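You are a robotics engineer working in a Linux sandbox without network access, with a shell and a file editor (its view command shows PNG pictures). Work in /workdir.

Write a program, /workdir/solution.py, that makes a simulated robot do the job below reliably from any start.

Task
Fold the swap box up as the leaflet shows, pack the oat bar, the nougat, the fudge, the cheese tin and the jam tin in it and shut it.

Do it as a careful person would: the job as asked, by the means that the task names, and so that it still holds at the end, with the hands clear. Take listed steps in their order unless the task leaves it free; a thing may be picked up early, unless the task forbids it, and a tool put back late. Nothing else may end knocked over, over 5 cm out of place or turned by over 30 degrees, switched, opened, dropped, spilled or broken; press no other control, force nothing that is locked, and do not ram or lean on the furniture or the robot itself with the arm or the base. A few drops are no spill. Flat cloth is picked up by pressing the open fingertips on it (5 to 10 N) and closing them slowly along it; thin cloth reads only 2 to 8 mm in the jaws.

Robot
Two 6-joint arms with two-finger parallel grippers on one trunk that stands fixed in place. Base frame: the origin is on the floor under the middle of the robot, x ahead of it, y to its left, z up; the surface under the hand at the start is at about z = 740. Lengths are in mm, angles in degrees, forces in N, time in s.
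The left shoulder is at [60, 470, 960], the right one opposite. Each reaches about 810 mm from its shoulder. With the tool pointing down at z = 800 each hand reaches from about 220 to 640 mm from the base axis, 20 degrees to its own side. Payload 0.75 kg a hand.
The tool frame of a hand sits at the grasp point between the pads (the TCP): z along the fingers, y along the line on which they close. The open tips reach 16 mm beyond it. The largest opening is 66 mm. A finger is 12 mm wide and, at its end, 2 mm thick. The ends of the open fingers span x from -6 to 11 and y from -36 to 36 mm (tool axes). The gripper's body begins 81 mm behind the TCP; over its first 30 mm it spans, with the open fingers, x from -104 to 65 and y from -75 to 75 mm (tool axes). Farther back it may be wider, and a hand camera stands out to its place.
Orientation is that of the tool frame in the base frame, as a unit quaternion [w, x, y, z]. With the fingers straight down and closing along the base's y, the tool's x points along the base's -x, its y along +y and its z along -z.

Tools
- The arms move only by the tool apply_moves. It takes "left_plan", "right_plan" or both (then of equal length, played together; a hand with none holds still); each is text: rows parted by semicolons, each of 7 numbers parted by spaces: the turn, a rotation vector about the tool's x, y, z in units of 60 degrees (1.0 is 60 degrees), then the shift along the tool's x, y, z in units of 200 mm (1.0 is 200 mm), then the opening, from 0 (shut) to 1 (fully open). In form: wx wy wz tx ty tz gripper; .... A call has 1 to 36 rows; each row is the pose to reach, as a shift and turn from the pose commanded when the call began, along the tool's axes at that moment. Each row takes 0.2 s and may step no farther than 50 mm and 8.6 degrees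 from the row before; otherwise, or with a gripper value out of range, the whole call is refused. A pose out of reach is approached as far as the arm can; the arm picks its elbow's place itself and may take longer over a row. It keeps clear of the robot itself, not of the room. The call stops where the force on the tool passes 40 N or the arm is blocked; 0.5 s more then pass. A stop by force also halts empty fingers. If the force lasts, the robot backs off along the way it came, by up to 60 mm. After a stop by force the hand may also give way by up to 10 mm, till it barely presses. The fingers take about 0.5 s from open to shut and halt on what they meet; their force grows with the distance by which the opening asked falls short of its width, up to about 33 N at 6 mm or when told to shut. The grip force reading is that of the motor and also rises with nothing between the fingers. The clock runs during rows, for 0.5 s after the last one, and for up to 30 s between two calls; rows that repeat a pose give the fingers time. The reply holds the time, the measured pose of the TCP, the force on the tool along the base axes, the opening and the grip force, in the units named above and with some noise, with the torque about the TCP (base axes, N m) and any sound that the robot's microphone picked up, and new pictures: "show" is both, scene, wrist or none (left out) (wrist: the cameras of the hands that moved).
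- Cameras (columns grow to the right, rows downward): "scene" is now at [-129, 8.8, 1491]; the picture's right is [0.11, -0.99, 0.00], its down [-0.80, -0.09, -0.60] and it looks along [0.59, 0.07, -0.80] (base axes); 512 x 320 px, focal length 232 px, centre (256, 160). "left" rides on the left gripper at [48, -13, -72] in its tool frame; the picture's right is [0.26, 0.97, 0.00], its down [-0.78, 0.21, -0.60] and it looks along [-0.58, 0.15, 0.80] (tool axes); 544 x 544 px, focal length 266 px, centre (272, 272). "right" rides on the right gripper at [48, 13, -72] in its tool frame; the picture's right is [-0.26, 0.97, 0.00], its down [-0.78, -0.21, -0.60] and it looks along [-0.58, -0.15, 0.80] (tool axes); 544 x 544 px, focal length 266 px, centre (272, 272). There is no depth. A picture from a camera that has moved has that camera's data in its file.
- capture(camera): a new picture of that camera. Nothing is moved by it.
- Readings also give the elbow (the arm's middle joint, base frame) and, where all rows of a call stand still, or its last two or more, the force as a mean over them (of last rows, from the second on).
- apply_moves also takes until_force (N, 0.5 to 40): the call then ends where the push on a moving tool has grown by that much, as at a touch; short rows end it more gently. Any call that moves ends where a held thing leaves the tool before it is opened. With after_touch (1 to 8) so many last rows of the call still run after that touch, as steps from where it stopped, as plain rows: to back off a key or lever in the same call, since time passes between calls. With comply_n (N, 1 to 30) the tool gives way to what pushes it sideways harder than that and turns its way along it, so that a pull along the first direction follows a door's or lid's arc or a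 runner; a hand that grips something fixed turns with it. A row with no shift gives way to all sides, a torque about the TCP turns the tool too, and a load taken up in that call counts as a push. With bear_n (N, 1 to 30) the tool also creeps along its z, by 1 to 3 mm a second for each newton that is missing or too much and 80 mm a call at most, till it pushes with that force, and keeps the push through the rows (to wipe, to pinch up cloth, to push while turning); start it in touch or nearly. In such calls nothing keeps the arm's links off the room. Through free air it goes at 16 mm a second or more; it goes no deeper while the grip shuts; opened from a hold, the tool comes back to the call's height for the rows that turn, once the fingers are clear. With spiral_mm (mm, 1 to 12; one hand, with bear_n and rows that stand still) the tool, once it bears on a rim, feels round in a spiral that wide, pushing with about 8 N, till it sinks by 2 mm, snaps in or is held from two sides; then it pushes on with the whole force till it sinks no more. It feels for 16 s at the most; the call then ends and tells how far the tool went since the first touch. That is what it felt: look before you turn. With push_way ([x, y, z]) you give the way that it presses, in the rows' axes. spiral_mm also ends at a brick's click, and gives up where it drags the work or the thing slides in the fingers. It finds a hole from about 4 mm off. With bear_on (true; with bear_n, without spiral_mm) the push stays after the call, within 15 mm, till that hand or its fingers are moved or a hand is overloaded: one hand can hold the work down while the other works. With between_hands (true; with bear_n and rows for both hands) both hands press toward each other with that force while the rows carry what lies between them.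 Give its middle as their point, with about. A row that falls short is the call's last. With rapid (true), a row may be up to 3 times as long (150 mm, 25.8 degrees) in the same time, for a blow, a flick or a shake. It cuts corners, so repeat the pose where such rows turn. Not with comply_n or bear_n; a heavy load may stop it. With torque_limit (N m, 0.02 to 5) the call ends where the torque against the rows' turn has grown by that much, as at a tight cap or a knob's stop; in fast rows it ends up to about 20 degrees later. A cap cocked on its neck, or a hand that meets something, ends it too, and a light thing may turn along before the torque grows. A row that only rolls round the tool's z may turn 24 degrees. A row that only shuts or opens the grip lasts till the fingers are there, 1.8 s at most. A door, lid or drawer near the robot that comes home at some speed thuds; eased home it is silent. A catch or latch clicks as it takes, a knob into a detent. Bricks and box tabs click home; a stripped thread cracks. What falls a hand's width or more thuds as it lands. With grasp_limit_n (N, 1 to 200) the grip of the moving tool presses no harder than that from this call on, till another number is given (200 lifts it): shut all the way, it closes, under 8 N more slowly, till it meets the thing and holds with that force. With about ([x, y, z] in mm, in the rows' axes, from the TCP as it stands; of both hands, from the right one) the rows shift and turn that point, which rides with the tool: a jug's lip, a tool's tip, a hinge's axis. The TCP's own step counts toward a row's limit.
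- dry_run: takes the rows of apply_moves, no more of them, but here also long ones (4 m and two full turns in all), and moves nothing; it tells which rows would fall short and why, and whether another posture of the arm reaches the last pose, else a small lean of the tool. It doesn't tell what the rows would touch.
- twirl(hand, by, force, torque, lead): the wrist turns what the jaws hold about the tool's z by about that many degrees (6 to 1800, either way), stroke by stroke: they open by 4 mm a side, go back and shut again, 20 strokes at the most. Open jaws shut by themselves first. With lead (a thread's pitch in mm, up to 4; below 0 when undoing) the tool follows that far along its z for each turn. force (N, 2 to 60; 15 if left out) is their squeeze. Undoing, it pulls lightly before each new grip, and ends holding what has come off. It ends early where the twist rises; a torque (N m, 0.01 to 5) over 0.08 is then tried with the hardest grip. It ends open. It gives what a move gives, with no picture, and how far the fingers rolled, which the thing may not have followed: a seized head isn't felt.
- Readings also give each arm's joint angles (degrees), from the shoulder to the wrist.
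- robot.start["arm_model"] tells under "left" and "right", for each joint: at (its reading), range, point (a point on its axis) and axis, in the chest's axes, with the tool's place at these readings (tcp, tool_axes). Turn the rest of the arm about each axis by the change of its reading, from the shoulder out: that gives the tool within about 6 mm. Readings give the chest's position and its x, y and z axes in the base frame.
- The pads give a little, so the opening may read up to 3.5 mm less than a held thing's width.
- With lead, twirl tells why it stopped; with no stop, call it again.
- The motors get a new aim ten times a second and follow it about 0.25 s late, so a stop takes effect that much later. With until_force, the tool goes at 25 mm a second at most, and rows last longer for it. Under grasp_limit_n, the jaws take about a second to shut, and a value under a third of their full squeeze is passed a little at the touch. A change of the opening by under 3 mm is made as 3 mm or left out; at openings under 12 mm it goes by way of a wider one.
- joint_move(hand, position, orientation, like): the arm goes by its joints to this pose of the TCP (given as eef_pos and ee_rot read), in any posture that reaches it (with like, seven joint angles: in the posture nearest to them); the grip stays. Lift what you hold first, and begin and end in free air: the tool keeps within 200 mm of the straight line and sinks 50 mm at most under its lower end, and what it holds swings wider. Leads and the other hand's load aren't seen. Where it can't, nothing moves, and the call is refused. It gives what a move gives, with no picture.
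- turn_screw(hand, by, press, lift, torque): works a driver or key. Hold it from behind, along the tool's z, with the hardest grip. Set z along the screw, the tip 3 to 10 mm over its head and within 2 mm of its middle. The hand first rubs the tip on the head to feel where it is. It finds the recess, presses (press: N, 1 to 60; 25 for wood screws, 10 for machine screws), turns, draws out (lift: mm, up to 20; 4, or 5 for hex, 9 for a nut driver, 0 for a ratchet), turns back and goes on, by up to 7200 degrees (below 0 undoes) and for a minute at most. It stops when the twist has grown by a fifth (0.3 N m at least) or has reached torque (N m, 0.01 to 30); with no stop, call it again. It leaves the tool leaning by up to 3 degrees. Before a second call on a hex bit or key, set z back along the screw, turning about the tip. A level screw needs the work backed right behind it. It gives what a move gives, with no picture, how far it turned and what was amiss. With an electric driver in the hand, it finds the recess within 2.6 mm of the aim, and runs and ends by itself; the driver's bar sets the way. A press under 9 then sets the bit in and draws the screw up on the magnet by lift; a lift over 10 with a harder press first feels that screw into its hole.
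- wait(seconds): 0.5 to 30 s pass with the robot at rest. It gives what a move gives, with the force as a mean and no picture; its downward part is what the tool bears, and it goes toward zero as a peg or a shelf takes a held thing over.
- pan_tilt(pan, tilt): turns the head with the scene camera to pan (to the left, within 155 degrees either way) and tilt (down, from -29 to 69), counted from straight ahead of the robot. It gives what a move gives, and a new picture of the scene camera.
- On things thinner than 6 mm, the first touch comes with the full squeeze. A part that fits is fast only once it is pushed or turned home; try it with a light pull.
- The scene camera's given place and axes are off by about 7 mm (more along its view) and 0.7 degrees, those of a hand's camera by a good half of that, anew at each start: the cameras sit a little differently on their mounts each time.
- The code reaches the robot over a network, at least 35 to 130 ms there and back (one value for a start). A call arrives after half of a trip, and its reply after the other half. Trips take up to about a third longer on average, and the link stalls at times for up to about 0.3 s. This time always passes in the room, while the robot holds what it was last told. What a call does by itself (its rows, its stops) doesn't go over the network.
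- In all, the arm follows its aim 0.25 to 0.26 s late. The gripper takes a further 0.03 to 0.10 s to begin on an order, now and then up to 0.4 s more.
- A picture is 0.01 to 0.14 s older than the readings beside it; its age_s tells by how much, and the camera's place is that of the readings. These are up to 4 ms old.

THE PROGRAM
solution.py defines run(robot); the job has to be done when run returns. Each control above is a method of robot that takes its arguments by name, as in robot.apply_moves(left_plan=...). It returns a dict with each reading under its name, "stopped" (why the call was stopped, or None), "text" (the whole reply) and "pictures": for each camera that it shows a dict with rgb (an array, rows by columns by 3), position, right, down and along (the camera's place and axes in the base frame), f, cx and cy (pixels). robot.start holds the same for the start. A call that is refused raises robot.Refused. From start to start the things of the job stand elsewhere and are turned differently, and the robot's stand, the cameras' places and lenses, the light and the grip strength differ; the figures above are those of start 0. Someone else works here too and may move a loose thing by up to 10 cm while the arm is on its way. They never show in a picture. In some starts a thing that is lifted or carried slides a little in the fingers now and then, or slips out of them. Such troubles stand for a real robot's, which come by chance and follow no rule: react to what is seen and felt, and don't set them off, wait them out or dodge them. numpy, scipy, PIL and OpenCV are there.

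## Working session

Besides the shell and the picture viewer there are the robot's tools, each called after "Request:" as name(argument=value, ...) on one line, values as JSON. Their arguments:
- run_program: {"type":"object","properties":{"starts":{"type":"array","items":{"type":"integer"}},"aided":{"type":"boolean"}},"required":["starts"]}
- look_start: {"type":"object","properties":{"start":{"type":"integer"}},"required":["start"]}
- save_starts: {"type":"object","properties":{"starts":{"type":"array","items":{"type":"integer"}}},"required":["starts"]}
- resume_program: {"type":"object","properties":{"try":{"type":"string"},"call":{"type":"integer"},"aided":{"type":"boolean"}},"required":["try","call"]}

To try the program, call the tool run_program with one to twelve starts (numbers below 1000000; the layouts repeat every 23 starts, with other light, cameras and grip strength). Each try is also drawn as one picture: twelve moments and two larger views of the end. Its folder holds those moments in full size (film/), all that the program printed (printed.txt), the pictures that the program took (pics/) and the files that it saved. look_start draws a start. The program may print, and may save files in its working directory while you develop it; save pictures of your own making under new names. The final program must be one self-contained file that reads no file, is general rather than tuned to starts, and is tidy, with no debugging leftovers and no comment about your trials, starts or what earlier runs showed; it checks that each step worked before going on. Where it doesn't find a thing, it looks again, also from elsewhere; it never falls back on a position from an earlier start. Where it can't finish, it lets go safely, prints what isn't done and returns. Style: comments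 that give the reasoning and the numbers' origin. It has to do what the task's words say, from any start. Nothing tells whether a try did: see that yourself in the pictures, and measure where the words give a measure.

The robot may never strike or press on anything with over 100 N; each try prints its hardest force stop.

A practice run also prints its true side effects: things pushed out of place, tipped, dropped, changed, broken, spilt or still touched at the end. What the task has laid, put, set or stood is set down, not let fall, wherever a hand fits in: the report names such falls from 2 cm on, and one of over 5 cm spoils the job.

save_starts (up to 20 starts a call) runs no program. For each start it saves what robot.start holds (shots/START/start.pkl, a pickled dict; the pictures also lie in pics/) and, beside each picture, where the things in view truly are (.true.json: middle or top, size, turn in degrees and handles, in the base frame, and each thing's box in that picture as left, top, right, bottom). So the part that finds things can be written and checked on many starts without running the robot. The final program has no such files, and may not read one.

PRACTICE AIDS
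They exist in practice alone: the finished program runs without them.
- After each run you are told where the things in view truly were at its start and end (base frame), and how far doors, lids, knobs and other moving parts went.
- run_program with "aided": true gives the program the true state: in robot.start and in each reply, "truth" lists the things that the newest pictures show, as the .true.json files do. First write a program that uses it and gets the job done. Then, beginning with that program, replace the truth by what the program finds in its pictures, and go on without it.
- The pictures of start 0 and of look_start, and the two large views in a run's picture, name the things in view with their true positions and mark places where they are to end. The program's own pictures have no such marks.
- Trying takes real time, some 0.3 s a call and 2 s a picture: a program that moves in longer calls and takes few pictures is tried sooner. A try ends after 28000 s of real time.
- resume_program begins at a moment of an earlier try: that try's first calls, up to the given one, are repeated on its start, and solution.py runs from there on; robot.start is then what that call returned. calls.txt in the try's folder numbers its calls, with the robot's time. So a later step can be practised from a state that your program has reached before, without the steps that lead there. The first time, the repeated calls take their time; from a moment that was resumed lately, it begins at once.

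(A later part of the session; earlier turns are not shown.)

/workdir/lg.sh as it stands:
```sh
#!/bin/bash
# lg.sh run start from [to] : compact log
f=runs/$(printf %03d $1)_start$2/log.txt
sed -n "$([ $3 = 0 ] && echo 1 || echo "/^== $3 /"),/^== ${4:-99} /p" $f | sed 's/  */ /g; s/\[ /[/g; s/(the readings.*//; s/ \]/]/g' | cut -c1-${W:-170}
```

```bash
cd /workdir && cat src/p3.py; sed -n 290,372p src/p4.py
```

```text
# --------------------------------------------------------------------- the job

# Where a hand holds the box down with its shut fingertips, and how it leans there.
# Each spot is over 12 mm from any crease, whose groove would grip the tips, and each
# lean keeps that hand out of the way of the one that works.
Spot = namedtuple("Spot", "hand u v lean")
DRAG = Spot("left", 0, 60, (25, -60, 0))
SWING = Spot("left", 50, 175, (0, -40, 0))
PIVOT = Spot("right", 0, -58, (32, 75, 0))
HOLD_SIDE = {LEFT: Spot("right", 8, -58, (42, 93, -70)), RIGHT: Spot("right", -8, -58, (40, 90, 70))}
HOLD_EAR = {(LEFT, BACK): HOLD_SIDE[LEFT],
            (LEFT, FRONT): Spot("right", 58, -128, (37, 88, 167)),
            (RIGHT, BACK): Spot("right", 0, -58, (40, 90, -70)),
            (RIGHT, FRONT): Spot("right", -63, -128, (30, 96, 114))}
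HOLD_FRONT = Spot("left", 5, 15, (30, -92, -50))
HOLD_LID = Spot("right", 0, 45, (32, 75, 0))

# Where the box is put for each kind of work, so that both hands reach it and stay off
# the robot's deck. The open blank is 551 mm long, and there are about 600 mm between
# the things on the right and the camera rig's parts on the left.
AT_SIDE = {LEFT: (412, 108), RIGHT: (356, 108)}
AT_EARS = {LEFT: (412, 108), RIGHT: (328, 110)}
AT_FRONT, AT_LOCK = (334, 110), (335, 88)
AT_LID = {LEFT: (430, 38), RIGHT: (400, 38)}
AT_PACK = (336, 50)
YAW = 2.0

# Where a hand's camera looks at the box from: its aim (u, v), height and lean.
Stand = namedtuple("Stand", "hand u v height lean")
ABOVE = {su: Stand("left", 35 * su, 0, 340, (12, 0, 0)) for su in (LEFT, 0, RIGHT)}
FROM_FRONT = Stand("right", 0, -130, 260, (25, 90, 0))
OVER_LID = Stand("left", 0, 190, 420, (15, -20, 0))

# Hand poses (x, y, height, tilt, heading, roll) for the calibration. Each has the
# blank in view wherever it lies, and together they turn every joint widely.
CALIBRATION = {
    "left": [(430, 70, 210, 35, -130, 140), (280, 40, 140, 25, 60, 80),
             (320, 250, 160, 35, 150, -170), (340, 220, 160, 40, -70, -80),
             (490, -20, 140, 40, -50, 90), (390, 190, 150, 35, 80, -110),
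             (300, 140, 160, 35, 170, -20), (310, 30, 170, 35, -30, -150)],
    "right": [(390, -110, 170, 30, -60, 100), (280, 120, 140, 40, 10, 140),
              (520, -90, 220, 25, 60, -80), (310, 160, 160, 40, 90, -60),
              (420, -110, 210, 40, 0, -110), (300, -100, 140, 35, 170, 110),
              (370, -110, 130, 35, 90, 130), (380, -100, 120, 35, 180, -80)]}
PARKED = {"left": (370, 330, 1040), "right": (370, -220, 900)}


class Hands:
    """Looking at the box, getting about it, holding it and shifting it."""

    def __init__(self, robot):
        self.link = Link(robot)
        self.scene = Lens("scene")
        self.arms = {hand: Arm(self.link, hand, Lens(hand)) for hand in SIDE}
        self.left, self.right = self.arms.values()
        self.left.other, self.right.other = self.right, self.left
        self.box = None
        self.expected = {}      # hinges worked on since the last look, and their due angles

    # Looking

    def view(self, arm=None):
        if arm is None:
            return View(self.scene, self.link.picture("scene"))
        return View(arm.lens, self.link.picture(arm.hand), arm.q, arm.pressing)

    def calibrate(self):
        """Find the blank, and from many views of it the errors of arms and cameras."""
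        to_table = np.array([410, 20, TABLE]) - self.link.robot.start["pictures"]["scene"]["position"]
        self.link.call("pan_tilt", pan=bearing(*to_table[:2]),
                       tilt=min(69, bearing(norm(to_table[:2]), -to_table[2])))
        self.park(self.right)
        self.park(self.left)
        lenses = [self.scene, self.left.lens, self.right.lens]
        views = [self.view()]
        for arm in self.arms.values():
            for x, y, height, *lean in CALIBRATION[arm.hand]:
                arm.jump(Pose(np.array([x, y, TABLE + height]), leaning(*lean), OPEN))
                arm.go(STAY)
                views.append(self.view(arm))
            self.park(arm)
        # Anywhere in front of the robot will do as a start: the search is wide.
        flat, spread = np.r_[390, 65, 8, np.zeros(len(INDEX))], np.r_[30, 30, 10, np.zeros(len(INDEX))]
        before, after = (fit([view], find(view, flat, span=184), spread)
                         for view in (views[0], self.view()))
        state = fit(views, after, spread, (40, 40, 25, 16, 8, 5, 3, 3), lenses=lenses)
        # If someone has moved the blank meanwhile, the views don't belong together.
        if norm(before - after) < 5 and agreement(views) > 0.8:
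            self.box = Box(state)
        else:
            for lens in lenses:
                lens.forget()
        for arm in self.arms.values():
            arm.want = arm.pose._replace(w=arm.want.w)

    def aim_camera(self, arm, target, height, lean):
        """Put a hand's camera over target, where its open fingers don't hide that."""
        axes = leaning(*lean)
        ray = axes @ unit([-0.2, 0, 1])
        camera = axes @ [48, -13 * SIDE[arm.hand], -72]
        self.reach(arm, Pose(target + ray * height / ray[2] - camera, axes, OPEN))
        arm.go(STAY)

    def look(self, stand=None):
        """Measure the box's place and the hinges that have been worked on."""
        if stand:
            self.aim_camera(self.arms[stand.hand], self.box.point(stand.u, stand.v), *stand[3:])
        views = [self.view()]
        views += [self.view(arm) for arm in self.arms.values()
                  if stand and arm.hand == stand.hand or norm(arm.pose.p - self.box.origin) < 250]
        box = measure(views, self.box, self.expected)
        share = agreement(views)
        if share < 0.85:        # it may have been moved a long way
            found = Box(find(views[0], self.box.bent(**self.expected).state))
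            other = measure(views, self.box.placed(found.origin, found.yaw), self.expected)
            if agreement(views) > share:
                box, share = other, agreement(views)
        if share < 0.6:
            raise Trouble("the box can't be made out")
        self.box, self.expected = box, {}

    def recover(self):
        """After trouble: get clear, and look until the box is found again."""
        self.back_off()
        if self.box is None:
            return
        for stand in (ABOVE[0], FROM_FRONT, OVER_LID):
            try:
                return self.look(stand)
            except Trouble:
                for arm in self.arms.values():
                    self.park(arm)
                self.expected = {hinge: self.box[hinge] for hinge in INDEX} | self.expected
        raise Trouble("the box can't be found")

    # Getting about

    def travel_height(self, arm):
        """75 mm over the box. The right hand keeps away from a lid that lies back."""
        if self.box is None:
            return TABLE + 125
        top = 0
        for box in (self.box, self.box.bent(**self.expected)):
            if arm is self.left or box["back_wall"] > 35:
                corners = [slab @ axes.T + origin
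                           for axes, origin, slab in zip(*panel_frames(box.state), SLABS)]
                top = max(top, np.concatenate(corners)[:, 2].max())
        return max(TABLE + 125, top + 75)

    def rise(self, arm):
        if arm.pressing:        # let the arm unbend first, or it would drag the box
            arm.go(Pose(arm.pose.p), STAY, STAY, STAY, load=0)
            arm.by(Z * 22, step=8)
            arm.take_height()
        climb = self.travel_height(arm) - arm.want.p[2]
        if climb > 5:
            arm.by(Z * climb, load=0)

    def reach(self, arm, pose):
        """Go up, across and down to pose. An idle hand that is in the way is parked."""
        self.rise(arm)
        over = moved(pose, Z * max(0, self.travel_height(arm) - pose.p[2]))
        if not arm.other.pressing and arm.gap([over, pose]) < 100:
            self.park(arm.other)
        arm.jump(over)
        if over.p[2] > pose.p[2]:
            arm.go(pose)

    def park(self, arm):
        self.rise(arm)
        arm.jump(Pose(np.array(PARKED[arm.hand], float), leaning(0, 0), arm.want.w))

    def back_off(self):
        """Set down what is carried, let go and rise, the upper hand first."""
        for arm in sorted(self.arms.values(), key=lambda arm: -arm.pose.p[2]):
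            for move in (self.set_down, self.withdraw, self.rise, self.rise):
                with suppress(Trouble):     # one way out may be barred, and the next open
                    move(arm)

    @staticmethod
    def set_down(arm):
        carrying, arm.carrying = arm.carrying, False
        if carrying:
            arm.land(3)

    def withdraw(self, arm):
        """Open the jaws if they may hold something, and draw them back off it."""
        if arm.pose.w > 0.8 and arm.tip()[2] < self.travel_height(arm) - 25:
            arm.go(Pose(arm.pose.p, w=min(OPEN, arm.pose.w + 20)), STAY, load=0)
            arm.by(-25 * arm.want.R[:, 2], step=8)

    # Holding and shifting the box

    def is_on(self, spot):
        arm = self.arms[spot.hand]
        return (norm(arm.tip() - self.box.point(spot.u, spot.v, CARD)) < 12
                and norm(turn_of(arm.pose.R.T @ leaning(*spot.lean))) < 9)

    def touch(self, spot):
        """Set a hand's shut fingertips on a spot."""
        arm = self.arms[spot.hand]
        if not self.is_on(spot):
            self.reach(arm, tip_at(self.box.point(spot.u, spot.v, 14), leaning(*spot.lean)))
            arm.land(8)
        return arm

    def lies_at(self, place, within, skew=7):
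        return norm(self.box.origin[:2] - place) < within and abs(self.box.yaw - YAW) < skew

    def brace(self, spot, stand, place=None):
        """Have the box at place, held down on spot, and seen since it was last touched."""
        holder = self.arms[spot.hand]
        for _ in range(4):
            if holder.pressing and self.is_on(spot) and (not place or self.lies_at(place, 16)):
                return
            if place:
                self.bring(place)
            self.rise(holder.other)
            # The folds push the box with up to 13 N, and pads grip card with about 0.8.
            self.touch(spot).bear(18, bear_on=True)
            self.look(stand)
        raise Trouble("the box can't be held")

    def bring(self, place):
        """Turn and slide the open blank to place."""
        for _ in range(4):
            if abs(self.box.yaw - YAW) > 5:
                self.swing()
            elif not self.lies_at(place, 9):
                self.drag(place)
        if not self.lies_at(place, 16):
            raise Trouble("the blank won't go to its place")

    def swing(self):
        """Turn the blank by its lid, about the right hand's fingertips."""
        self.rise(self.left)
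        self.touch(PIVOT).bear(6, bear_on=True)
        arm = self.touch(SWING)
        for _ in range(4):
            angle = YAW - self.box.yaw
            if abs(angle) < 3:
                break
            angle += 2 * np.sign(angle)     # what the arm's give takes up
            pivot = self.right.tip()
            lever = level(arm.tip() - pivot)
            arm.go(*[Pose(arm.want.p + turned(Z * a) @ lever - lever)
                     for a in np.linspace(0, angle, int(abs(angle) / 1.5) + 2)[1:]],
                   load=unit(np.cross(Z, lever)) * 4 * np.sign(angle) - Z * 15)
            origin = pivot + turned(Z * angle) @ (self.box.origin - pivot)
            self.box = self.box.placed(origin, self.box.yaw + angle)
            self.look()
        self.rise(arm)

    def drag(self, place):
        """Slide the blank under the left fingertips, which grip it better than the table."""
        self.rise(self.right)
        arm = self.touch(DRAG)
        for _ in range(2):
            shift = np.r_[place, TABLE] - self.box.origin
            if norm(shift) < 7:
                break
            arm.by(shift, load=unit(shift) * 4 - Z * 11, step=8)
            arm.go(load=-Z * 8)
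            self.box = self.box.placed(place, self.box.yaw)
            self.look()
        self.rise(arm)

    def astride(self, z, tilt=0, v=-88, opening=0, u=0):
        """The right hand from above, with a finger on either side of the front wall."""
        axes = frame(self.box.way(0, sin(tilt), -cos(tilt)), self.box.way(0, 1))
        return tip_at(self.box.point(u, v, z), axes, opening)

    def pinch_wall(self, u=0):
        """Take the finished front wall, which is the box's one stiff handle."""
        self.rise(self.left)
        self.reach(self.right, self.astride(20, opening=28, u=u))
        self.right.grip(0)
        if not 5 < self.right.pose.w < 14:      # it reads about 9 mm
            raise Trouble("the front wall isn't in the jaws")

    def release_wall(self):
        self.right.go(load=0)
        self.right.grip(26)
        self.rise(self.right)

    def carry(self, place):
        """Slide the box by its front wall."""
        for _ in range(3):
            if self.lies_at(place, 12, skew=5):
                return
            self.pinch_wall()
            self.box = self.box.placed(place, YAW)
            self.right.go(self.astride(21), step=10, turn=2)
            self.release_wall()
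            self.look(OVER_LID)
        if not self.lies_at(place, 20):
            raise Trouble("the box won't go to its place")


class Section:
    """The upright plane across a hinge, in which one finger of an open hand works.

    d leads out from the hinge along the flat panel, z up, and t along the hinge, away
    from the arm. The hand leans that way by lean, which lengthens its reach.
    """

    def __init__(self, box, arm, hinge, outward, finger, lean=0):
        self.arm, self.finger, self.lean = arm, finger, lean
        self.origin, self.out = box.point(*hinge), box.way(*outward)
        along = np.cross(self.out, Z)
        self.along = along * np.sign(along @ (self.origin - SHOULDER[arm.hand]))
        self.axes = frame(self.along * sin(lean) - Z * cos(lean), self.out * finger)

    def pose(self, d, z, tilt=8, opening=OPEN, t=0):
        point = self.origin + self.out * d + Z * z + self.along * t
        return tip_at(point, turned(np.cross(Z, self.out) * tilt) @ self.axes, opening, self.finger)

    def tip(self):
        """The fingertip's d, z and t."""
        return np.array([self.out, Z, self.along]) @ (self.arm.tip(self.finger) - self.origin)
            self.reach(arm, fork(length + 7, 14))
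            arm.land(3)
            table = self.box.local(arm.tip(-1))[2]
            arm.go(fork(length + 7, table + 1), fork(96, table + 1), fork(90, table + 6),
                   load=self.box.way(0, 2), step=5)
            # The finger slides in toward the hinge as it rises, to bend that crease alone.
            arm.go(*[fork(r * cos(a), r * sin(a)) for a, r in
                     ((15, 86), (30, 78), (45, 62), (60, 46), (72, 42), (82, 42))], step=8)
            arm.go(fork(35, 30), fork(95, 30), fork(130, 60), load=0, step=15)
            arm.take_height()
        self.look(FROM_FRONT)

    def is_locked(self):
        return self.link.clicks >= 2 and self.box["front_wall"] > 80

    def inner_wall(self):
        """Roll the inner wall over the ears, until both its tabs click into the base."""
        arm = self.right
        self.brace(HOLD_FRONT, FROM_FRONT, AT_LOCK)
        wall, top, inner = (self.box[hinge] for hinge in ("front_wall", "wall_top", "inner_wall"))
        self.expected = {"front_wall": 89, "wall_top": 82, "inner_wall": 97}
        if wall > 75 and top + inner > 140:
            self.reach(arm, self.astride(12, 0, -83, 36))
        else:
            self.roll_inner_wall(wall, top, wall + top + inner)
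        arm.go(self.astride(12, 0, -81, 29), self.astride(5, 0, -81, 29), step=6, load=0)
        arm.land()
        arm.bear(3)
        # Squeezing the foot of the walls and rocking the hand works the tabs to their slots.
        z = self.box.local(arm.tip())[2] + 1
        arm.go(self.astride(z, -6, -84), STAY, STAY, STAY, load=0, grasp_limit_n=200)
        for tilt in (6, -10, 6, -10, 10, -12):
            if self.link.clicks < 2:
                arm.go(self.astride(z, tilt, -87), turn=4)
        arm.go(self.astride(z, 0, -87))
        arm.go(Pose(w=30), STAY, STAY, self.astride(66, 0, -87, 30))
        if self.link.clicks >= 2:
            # The inner wall is now out of sight, and holds ears and sides square.
            square = {hinge: 90 for hinge in INDEX if hinge.endswith(("side", "front_ear"))}
            self.box = self.box.bent(**self.expected, **square)
            self.expected = {"front_wall": 89}
        self.look(FROM_FRONT)

    def roll_inner_wall(self, wall, top, slope):
        """The inner finger leads the inner wall round, and the outer one backs the front wall.

        slope is the inner wall's angle to the table. The ears stop the wall top at 97
        degrees and the sides stop the front wall at 90, so each crease bends in turn.
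        """
        arm = self.right

        def on_inner(wall, top, slope, radius=32, off=2.5):
            bends = np.array([wall, wall + top, slope, slope - 90])
            lengths = np.array([WALL, WALL_TOP, radius, off])
            return np.array([lengths @ cos(bends), CARD / 2 + lengths @ sin(bends)])

        def leading(wall, top, slope):
            return self.before_front(*on_inner(wall, top, slope), 20 + wall / 3, 35, finger=1)

        def backing(wall, off=2.5):
            return self.before_front(33 * cos(wall) + off * sin(wall),
                                     CARD / 2 + 33 * sin(wall) - off * cos(wall), OPEN, 45)

        # The outer fingertip's place, the wall top's angle, the slope and the inner radius.
        stages = [((14, 44), 45, 148, 32), ((7, 36), 75, 179, 32),
                  ((5, 26), 97, 215, 33), ((5, 18), 97, 245, 36)]
        if slope - wall < 30:
            outside = on_inner(wall, top, slope, off=10) + [30, 0]
            self.reach(arm, self.before_front(*outside, 20, 35, finger=1))
            arm.go(leading(wall, top, slope), leading(max(wall, 55), max(top, 8), max(slope, 71)),
                   leading(75, max(top, 8), max(slope, 91)), leading(90, max(top, 14), max(slope, 116)),
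                   step=8, load=self.box.way(0, 3))
        else:       # creases that have been bent before can't raise the front wall
            behind = backing(wall, off=8)
            self.reach(arm, moved(behind, -65 * behind.R[:, 2]))
            arm.go(behind, *[backing(a) for a in np.linspace(wall, 88, 4)], step=8,
                   load=self.box.way(0, 3))
            stages = stages[1:]
        for outer, top, slope, radius in stages:
            span = on_inner(90, top, slope, radius) - outer
            arm.drive(self.before_front(*outer, norm(span), bearing(-span[0], span[1])),
                      step=5, load=self.box.way(0, sin(slope), cos(slope)) * 6, most=14)
```

```bash
cd /workdir && W=170 ./lg.sh 84 12 14 14 | head -70; cat src/dev.py
```

```text
== 14 packing the nougat @613 t1195
-- try @613
#617 inspect:1802<pack R e[0 0 0] F[2 0 4] w65.7 
#617 sight nougat [409. -231.] 111 mark 0.87 uv[62. -281.] d[2.8 -2.] z749.0 yaw-69.0 tilt0
#618 pack:1882 R e[0 0 1] F[-7 -6 13] w59.5 
#619 pack:1883 R e[0 0 1] F[-7 -7 14] w59.8 
#620 pack:1883 R e[0 0 1] F[-7 -6 13] w59.8 
#620 TROUBLE the nougat isn't in the jaws ['pack:1886']
#621 withdraw:1205<back_off R e[2 1 0] F[-5 -3 3] w66.0 
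#622 withdraw:1206<back_off R e[0 3 -1] F[1 1 -5] w66.0 
#625 look [337 46 3] d[0.1 -1.9 -0.4] 137/139 93/99 
-- try @625
#628 sight nougat [405. -229.] 112 mark 0.75 uv[56. -278.] d[-1.2 -0.] z749.0 yaw-69.0 tilt0
#628 sight fudge [463. -198.] 164 mark 0.37 uv[115. -250.] d[-32.2 23.] z748.0 yaw-107.0 tilt0
#631 inspect:1802<pack R e[0 0 -1] F[2 -1 3] w66.0 
#631 sight nougat [409. -231.] 111 mark 0.87 uv[60. -280.] d[2.8 -2.] z749.0 yaw-69.0 tilt0
#632 pack:1882 R e[0 -2 1] F[-7 -3 10] w59.2 
#633 pack:1883 R e[0 -2 1] F[-5 -5 13] w57.4 
#634 pack:1883 R e[0 -2 1] F[-6 -6 13] w57.4 
#634 TROUBLE the nougat isn't in the jaws ['pack:1886']
#635 withdraw:1205<back_off R e[2 1 0] F[4 1 -2] w65.4 
#636 withdraw:1206<back_off R e[0 1 -1] F[6 2 -6] w65.4 
#639 look [337 47 3] d[0.3 -1.7 -0.3] 135/140 91/96 
-- try @639
#642 sight nougat [405. -229.] 111 mark 0.76 uv[55. -278.] d[-1.2 -0.] z749.0 yaw-69.0 tilt0
#642 sight fudge [464. -198.] 164 mark 0.37 uv[115. -250.] d[-31.2 23.] z748.0 yaw-107.0 tilt0
#645 inspect:1802<pack R e[3 0 -1] F[1 0 4] w65.4 
#645 sight nougat [409. -231.] 111 mark 0.86 uv[59. -281.] d[2.8 -2.] z749.0 yaw-69.0 tilt0
#646 pack:1882 R e[3 0 2] F[-6 -4 10] w58.9 
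#647 pack:1883 R e[2 0 2] F[-7 -5 11] w57.0 
#648 pack:1883 R e[2 0 2] F[-7 -6 12] w57.0 
#648 TROUBLE the nougat isn't in the jaws ['pack:1886']
#649 withdraw:1205<back_off R e[2 0 0] F[-7 -2 4] w66.0 
#650 withdraw:1206<back_off R e[2 2 0] F[4 2 -6] w66.0 
#653 look [337 47 3] d[0.2 -1.8 -0.3] 135/140 94/97 
-- try @653
#656 sight nougat [405. -229.] 111 mark 0.75 uv[55. -278.] d[-1.2 -0.] z749.0 yaw-69.0 tilt0
#656 sight fudge [463. -196.] 160 mark 0.37 uv[115. -248.] d[-32.2 25.] z748.0 yaw-107.0 tilt0
#659 inspect:1802<pack R e[0 2 -1] F[0 0 4] w66.0 
#659 sight nougat [409. -231.] 111 mark 0.87 uv[59. -280.] d[2.8 -2.] z749.0 yaw-69.0 tilt0
#660 pack:1882 R e[-1 2 1] F[-9 -6 11] w57.7 
#661 pack:1883 R e[-1 1 1] F[-10 -7 13] w55.8 
#662 pack:1883 R e[-1 1 1] F[-9 -7 14] w55.8 
#662 TROUBLE the nougat isn't in the jaws ['pack:1886']
#663 withdraw:1205<back_off R e[2 1 0] F[2 -1 0] w66.0 
#664 withdraw:1206<back_off R e[0 3 1] F[6 2 -6] w66.0 
#667 look [337 47 3] d[0.3 -1.7 -0.3] 133/140 94/98 
-- try @667
#670 sight nougat [405. -229.] 111 mark 0.75 uv[55. -278.] d[-1.2 -0.] z749.0 yaw-69.0 tilt0
#670 sight fudge [463. -196.] 160 mark 0.37 uv[115. -248.] d[-32.2 25.] z748.0 yaw-107.0 tilt0
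#673 inspect:1802<pack R e[2 -1 0] F[2 1 4] w66.0 
#673 sight nougat [409. -231.] 111 mark 0.86 uv[59. -281.] d[2.8 -2.] z749.0 yaw-69.0 tilt0
#674 pack:1882 R e[1 -2 1] F[-7 -6 10] w59.5 
#675 pack:1883 R e[1 -3 1] F[-10 -7 14] w55.8 
#676 pack:1883 R e[1 -3 1] F[-8 -7 14] w55.8 
#676 TROUBLE the nougat isn't in the jaws ['pack:1886']
#677 withdraw:1205<back_off R e[3 1 1] F[3 2 -2] w66.0 
#678 withdraw:1206<back_off R e[3 0 1] F[7 3 -6] w66.0 
#681 look [337 47 3] d[0.2 -1.7 -0.3] 138/140 95/98 
-- try @681
#684 sight nougat [405. -229.] 111 mark 0.74 uv[55. -278.] d[-1.2 -0.] z749.0 yaw-69.0 tilt0
#684 sight fudge [463. -197.] 160 mark 0.35 uv[115. -249.] d[-32.2 24.] z748.0 yaw-107.0 tilt0
#687 inspect:1802<pack R e[2 0 -1] F[2 0 3] w66.0 
#687 sight nougat [409. -231.] 111 mark 0.87 uv[59. -281.] d[2.8 -2.] z749.0 yaw-69.0 tilt0
#688 pack:1882 R e[0 -1 1] F[-8 -6 11] w59.5 
#689 pack:1883 R e[0 -1 1] F[-10 -8 13] w56.4 
#690 pack:1883 R e[0 -1 1] F[-10 -7 14] w56.4 
#690 TROUBLE the nougat isn't in the jaws ['pack:1886']
#691 withdraw:1205<back_off R e[2 1 0] F[-2 -1 1] w65.7 
#692 withdraw:1206<back_off R e[1 1 0] F[8 3 -6] w65.4 


# ======================= development hooks (not part of the final program) =======================
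import sys,os,pickle,copy,time
np.set_printoptions(precision=1,suppress=True,linewidth=200)
SHORT=dict(zip(INDEX,'Ls Lfe Lbe Rs Rfe Rbe fw wt iw bw lid flap Lw Rw'.split()))
TN={'swap box '+k.replace('_',' ').replace('flap','lid flap').replace(' wing',' lid wing'):k for k in INDEX}
class D: n=0; job=None; true={k:0 for k in INDEX}; shown=dict(true); fresh=set(); tpose=np.zeros(3); gauge=np.zeros(3); things={}; pics=[]; hist={}; step=0; tilt=0; lastbox=None
def log(*a):
    with open('log.txt','a') as f: print(*a,file=f)
def note(r):
    T={t['name']:t for t in r.get('truth') or []}
    for n,t in T.items():
        if n in TN and 'now' in t: D.true[TN[n]]=t['now']; D.fresh.add(TN[n])
        if n in [x.name for x in THINGS]: D.things[n]=t
    if 'swap box' in T:
        import lib; O,B=lib.boxpose(r); D.tpose=np.r_[O[:2],bearing(*B[:2,0])]; D.tilt=T['swap box']['tilt']
def changes():
    o=' '.join(f'{SHORT[k]}={v:.0f}' for k,v in D.true.items() if abs(v-D.shown[k])>1.5); D.shown={k:v if abs(v-D.shown[k])>1.5 else D.shown[k] for k,v in D.true.items()}
    if D.lastbox is None or np.abs(D.tpose-D.lastbox).max()>2: o+=f' box{D.tpose.round().astype(int)}'; D.lastbox=D.tpose
    return o+(f' TILT{D.tilt:.0f}' if D.tilt>2 else '')
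def where():
    f=sys._getframe(2); o=[]
    while f:
        if isinstance(f.f_locals.get('self'),Hands) and f.f_code.co_name not in('achieve','dev_achieve','dev_look'): o.append(f'{f.f_code.co_name}:{f.f_lineno}' if not o else f.f_code.co_name)
        f=f.f_back
    return o
_call=Link.call
def dev_call(self,name,**kw):
    r=_call(self,name,**kw); D.n+=1; note(r); j=D.job; w=where(); import lib
    a=j.left if 'left_plan' in kw else j.right; B=j.box.axes if j.box else np.eye(3); ch=changes(); x=lib.extra(r)
    quiet=w and w[0].split(':')[0] in('reach','rise','park','aim_camera','calibrate','touch','brace')
    if ch or x or not quiet: log(f"#{D.n} {'<'.join(w[:2])} {a.hand[0].upper()} e{np.round((a.pose.p-a.want.p)@B).astype(int)} F{np.round(np.array(r[a.hand+'_force'])@B).astype(int)} w{a.pose.w:.1f} {'H%.0f '%norm(r[a.other.hand+'_force']) if a.other.pressing and norm(r[a.other.hand+'_force'])>27 else ''}{ch}"+(' !!'+x[:170] if x else ''))
    q=a.q
    if name=='apply_moves' and min(*(q-LOWEST),*(HIGHEST-q))<2.5: log('  LIMIT',q)
    return r
Link.call=dev_call
def dev_picture(self,camera):
    r=self.robot.capture(camera=camera); note(r); return r['pictures'][camera]
Link.picture=dev_picture
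_vinit=View.__init__
def dev_vinit(self,lens,picture,q=None,pressing=False): D.pics.append((lens.name,picture,q,pressing)); _vinit(self,lens,picture,q,pressing)
View.__init__=dev_vinit
def keep(tag,**d):
    j=D.job; os.makedirs('looks',exist_ok=True)
    pickle.dump(dict(d,shots=D.pics,lenses={l.name:(l.errors,l.card,l.table) for l in(j.scene,j.left.lens,j.right.lens)},true=dict(D.true),fresh=set(D.fresh),tpose=D.tpose,gauge=D.gauge,things=dict(D.things)),open(f'looks/{D.n:04d}_{tag}.pkl','wb')); D.pics=[]
_cal=Hands.calibrate
def dev_cal(self):
    D.pics=[]; _cal(self)
    if self.box: D.gauge=self.box.state[:3]-D.tpose
    keep('cal'); log('cal',self.box and self.box.state[:3],D.tpose,D.share,self.scene.errors,self.left.lens.errors,self.right.lens.errors)
Hands.calibrate=dev_cal
_agree=agreement
def agreement(views): D.share=' '.join(f'{v.met}/{v.seen}' for v in views); return _agree(views)
_look=Hands.look
def dev_look(self,stand=None):
    D.pics=[]; prior,exp=self.box.state,dict(self.expected); v=self.view
    def view(arm=None):
        if arm is None: D.fresh=set()
        return v(arm)
    self.view=view
    try: _look(self,stand)
    finally:
        del self.view; keep('look',prior=prior,expected=exp,got=self.box.state); d=self.box.state[:3]-D.tpose-D.gauge
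        bad=np.abs(d).max()>4 or any(k in D.fresh and abs(self.box[k]-D.true[k])>5 for k in INDEX if k in exp)
        log(f"#{D.n} look {self.box.state[:3].round().astype(int)} d{d} {D.share} "+' '.join(f"{SHORT[k]}:{self.box[k]:.0f}/{D.true[k]:.0f}{'' if k in D.fresh else '?'}" for k in exp),changes(),'BADLOOK'*int(bad))
Hands.look=dev_look
_sight=sight
def sight(view,thing,middle,half):
    s=_sight(view,thing,middle,half); t=D.things.get(thing.name); j=D.job
    if D.pics: keep('thing',name=thing.name,middle=middle,half=half,box=j.box.state)
    if s.mark>.3 or half[0]<140: log(f"#{D.n} sight {thing.name} {s.top[:2]} {s.heading:.0f} mark {s.mark:.2f} uv{j.box.local(s.top)[:2].round()}",t and f"d{s.top[:2]-t['centre'][:2]-D.gauge[:2]} z{t['centre'][2]} yaw{t['yaw']} tilt{t.get('tilt')}")
    return s
_recover=Hands.recover
_tinit=Trouble.__init__
def dev_trouble(self,*a): log(f'#{D.n} TROUBLE',*a,where()[:3]); _tinit(self,*a)
Trouble.__init__=dev_trouble
def snapshot(j):
    return copy.deepcopy(dict(t=j.link.last['t'],step=D.step,clicks=j.link.clicks,box=j.box and j.box.state,expected=j.expected,finished=j.finished,sightings={k:tuple(v) for k,v in j.sightings.items()},
      lenses=[(l.errors,l.card,l.table) for l in(j.scene,j.left.lens,j.right.lens)],arms=[(tuple(a.want),tuple(a.command),a.way,a.load,a.carrying) for a in(j.left,j.right)],D=(D.n,D.true,D.shown,D.tpose,D.gauge,D.things)))
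def run(robot):
    j=D.job=Job(robot); first=0; note(robot.start)
    if robot.start['t']>0:
        H=pickle.load(open(open('/workdir/resume.txt').read().split()[0]+'/state.pkl','rb')); s=min(H.values(),key=lambda s:abs(s['t']-robot.start['t']))
        first=s['step']; j.link.clicks=s['clicks']; j.box=Box(s['box']); j.expected=s['expected']; j.finished=s['finished']; j.sightings={k:Sighting(*v) for k,v in s['sightings'].items()}
        for l,v in zip((j.scene,j.left.lens,j.right.lens),s['lenses']): l.errors,l.card,l.table=v
        for a,(w,c,a.way,a.load,a.carrying) in zip((j.left,j.right),s['arms']): a.want,a.command=Pose(*w),Pose(*c)
        D.n,D.true,D.shown,D.tpose,D.gauge,D.things=s['D']; D.hist={k:v for k,v in H.items() if k<=D.n}
    steps=list(j.steps()); mode=open('/workdir/mode.txt').read().split()
    if 'pack' in mode:
        j.carry=lambda p:None; steps=steps[:1]+[('bring',lambda:j.lies_at((338,62),15),lambda:j.bring((338,62)))]+steps[13:18]
    try:
        for k,(name,done,attempt) in list(enumerate(steps))[first:]:
            D.step=k; log(f'== {k} {name} @{D.n} t{j.link.last["t"]:.0f}')
            def marked():
                D.hist[D.n]=snapshot(j); log(f'-- try @{D.n}'); attempt()
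            if not j.achieve(done,marked): print('NOT DONE',k,name,'@',D.n); log('NOT DONE'); break
        else: print('DONE'); log('== DONE')
        j.leave()
    finally: pickle.dump(D.hist,open('state.pkl','wb'))
```

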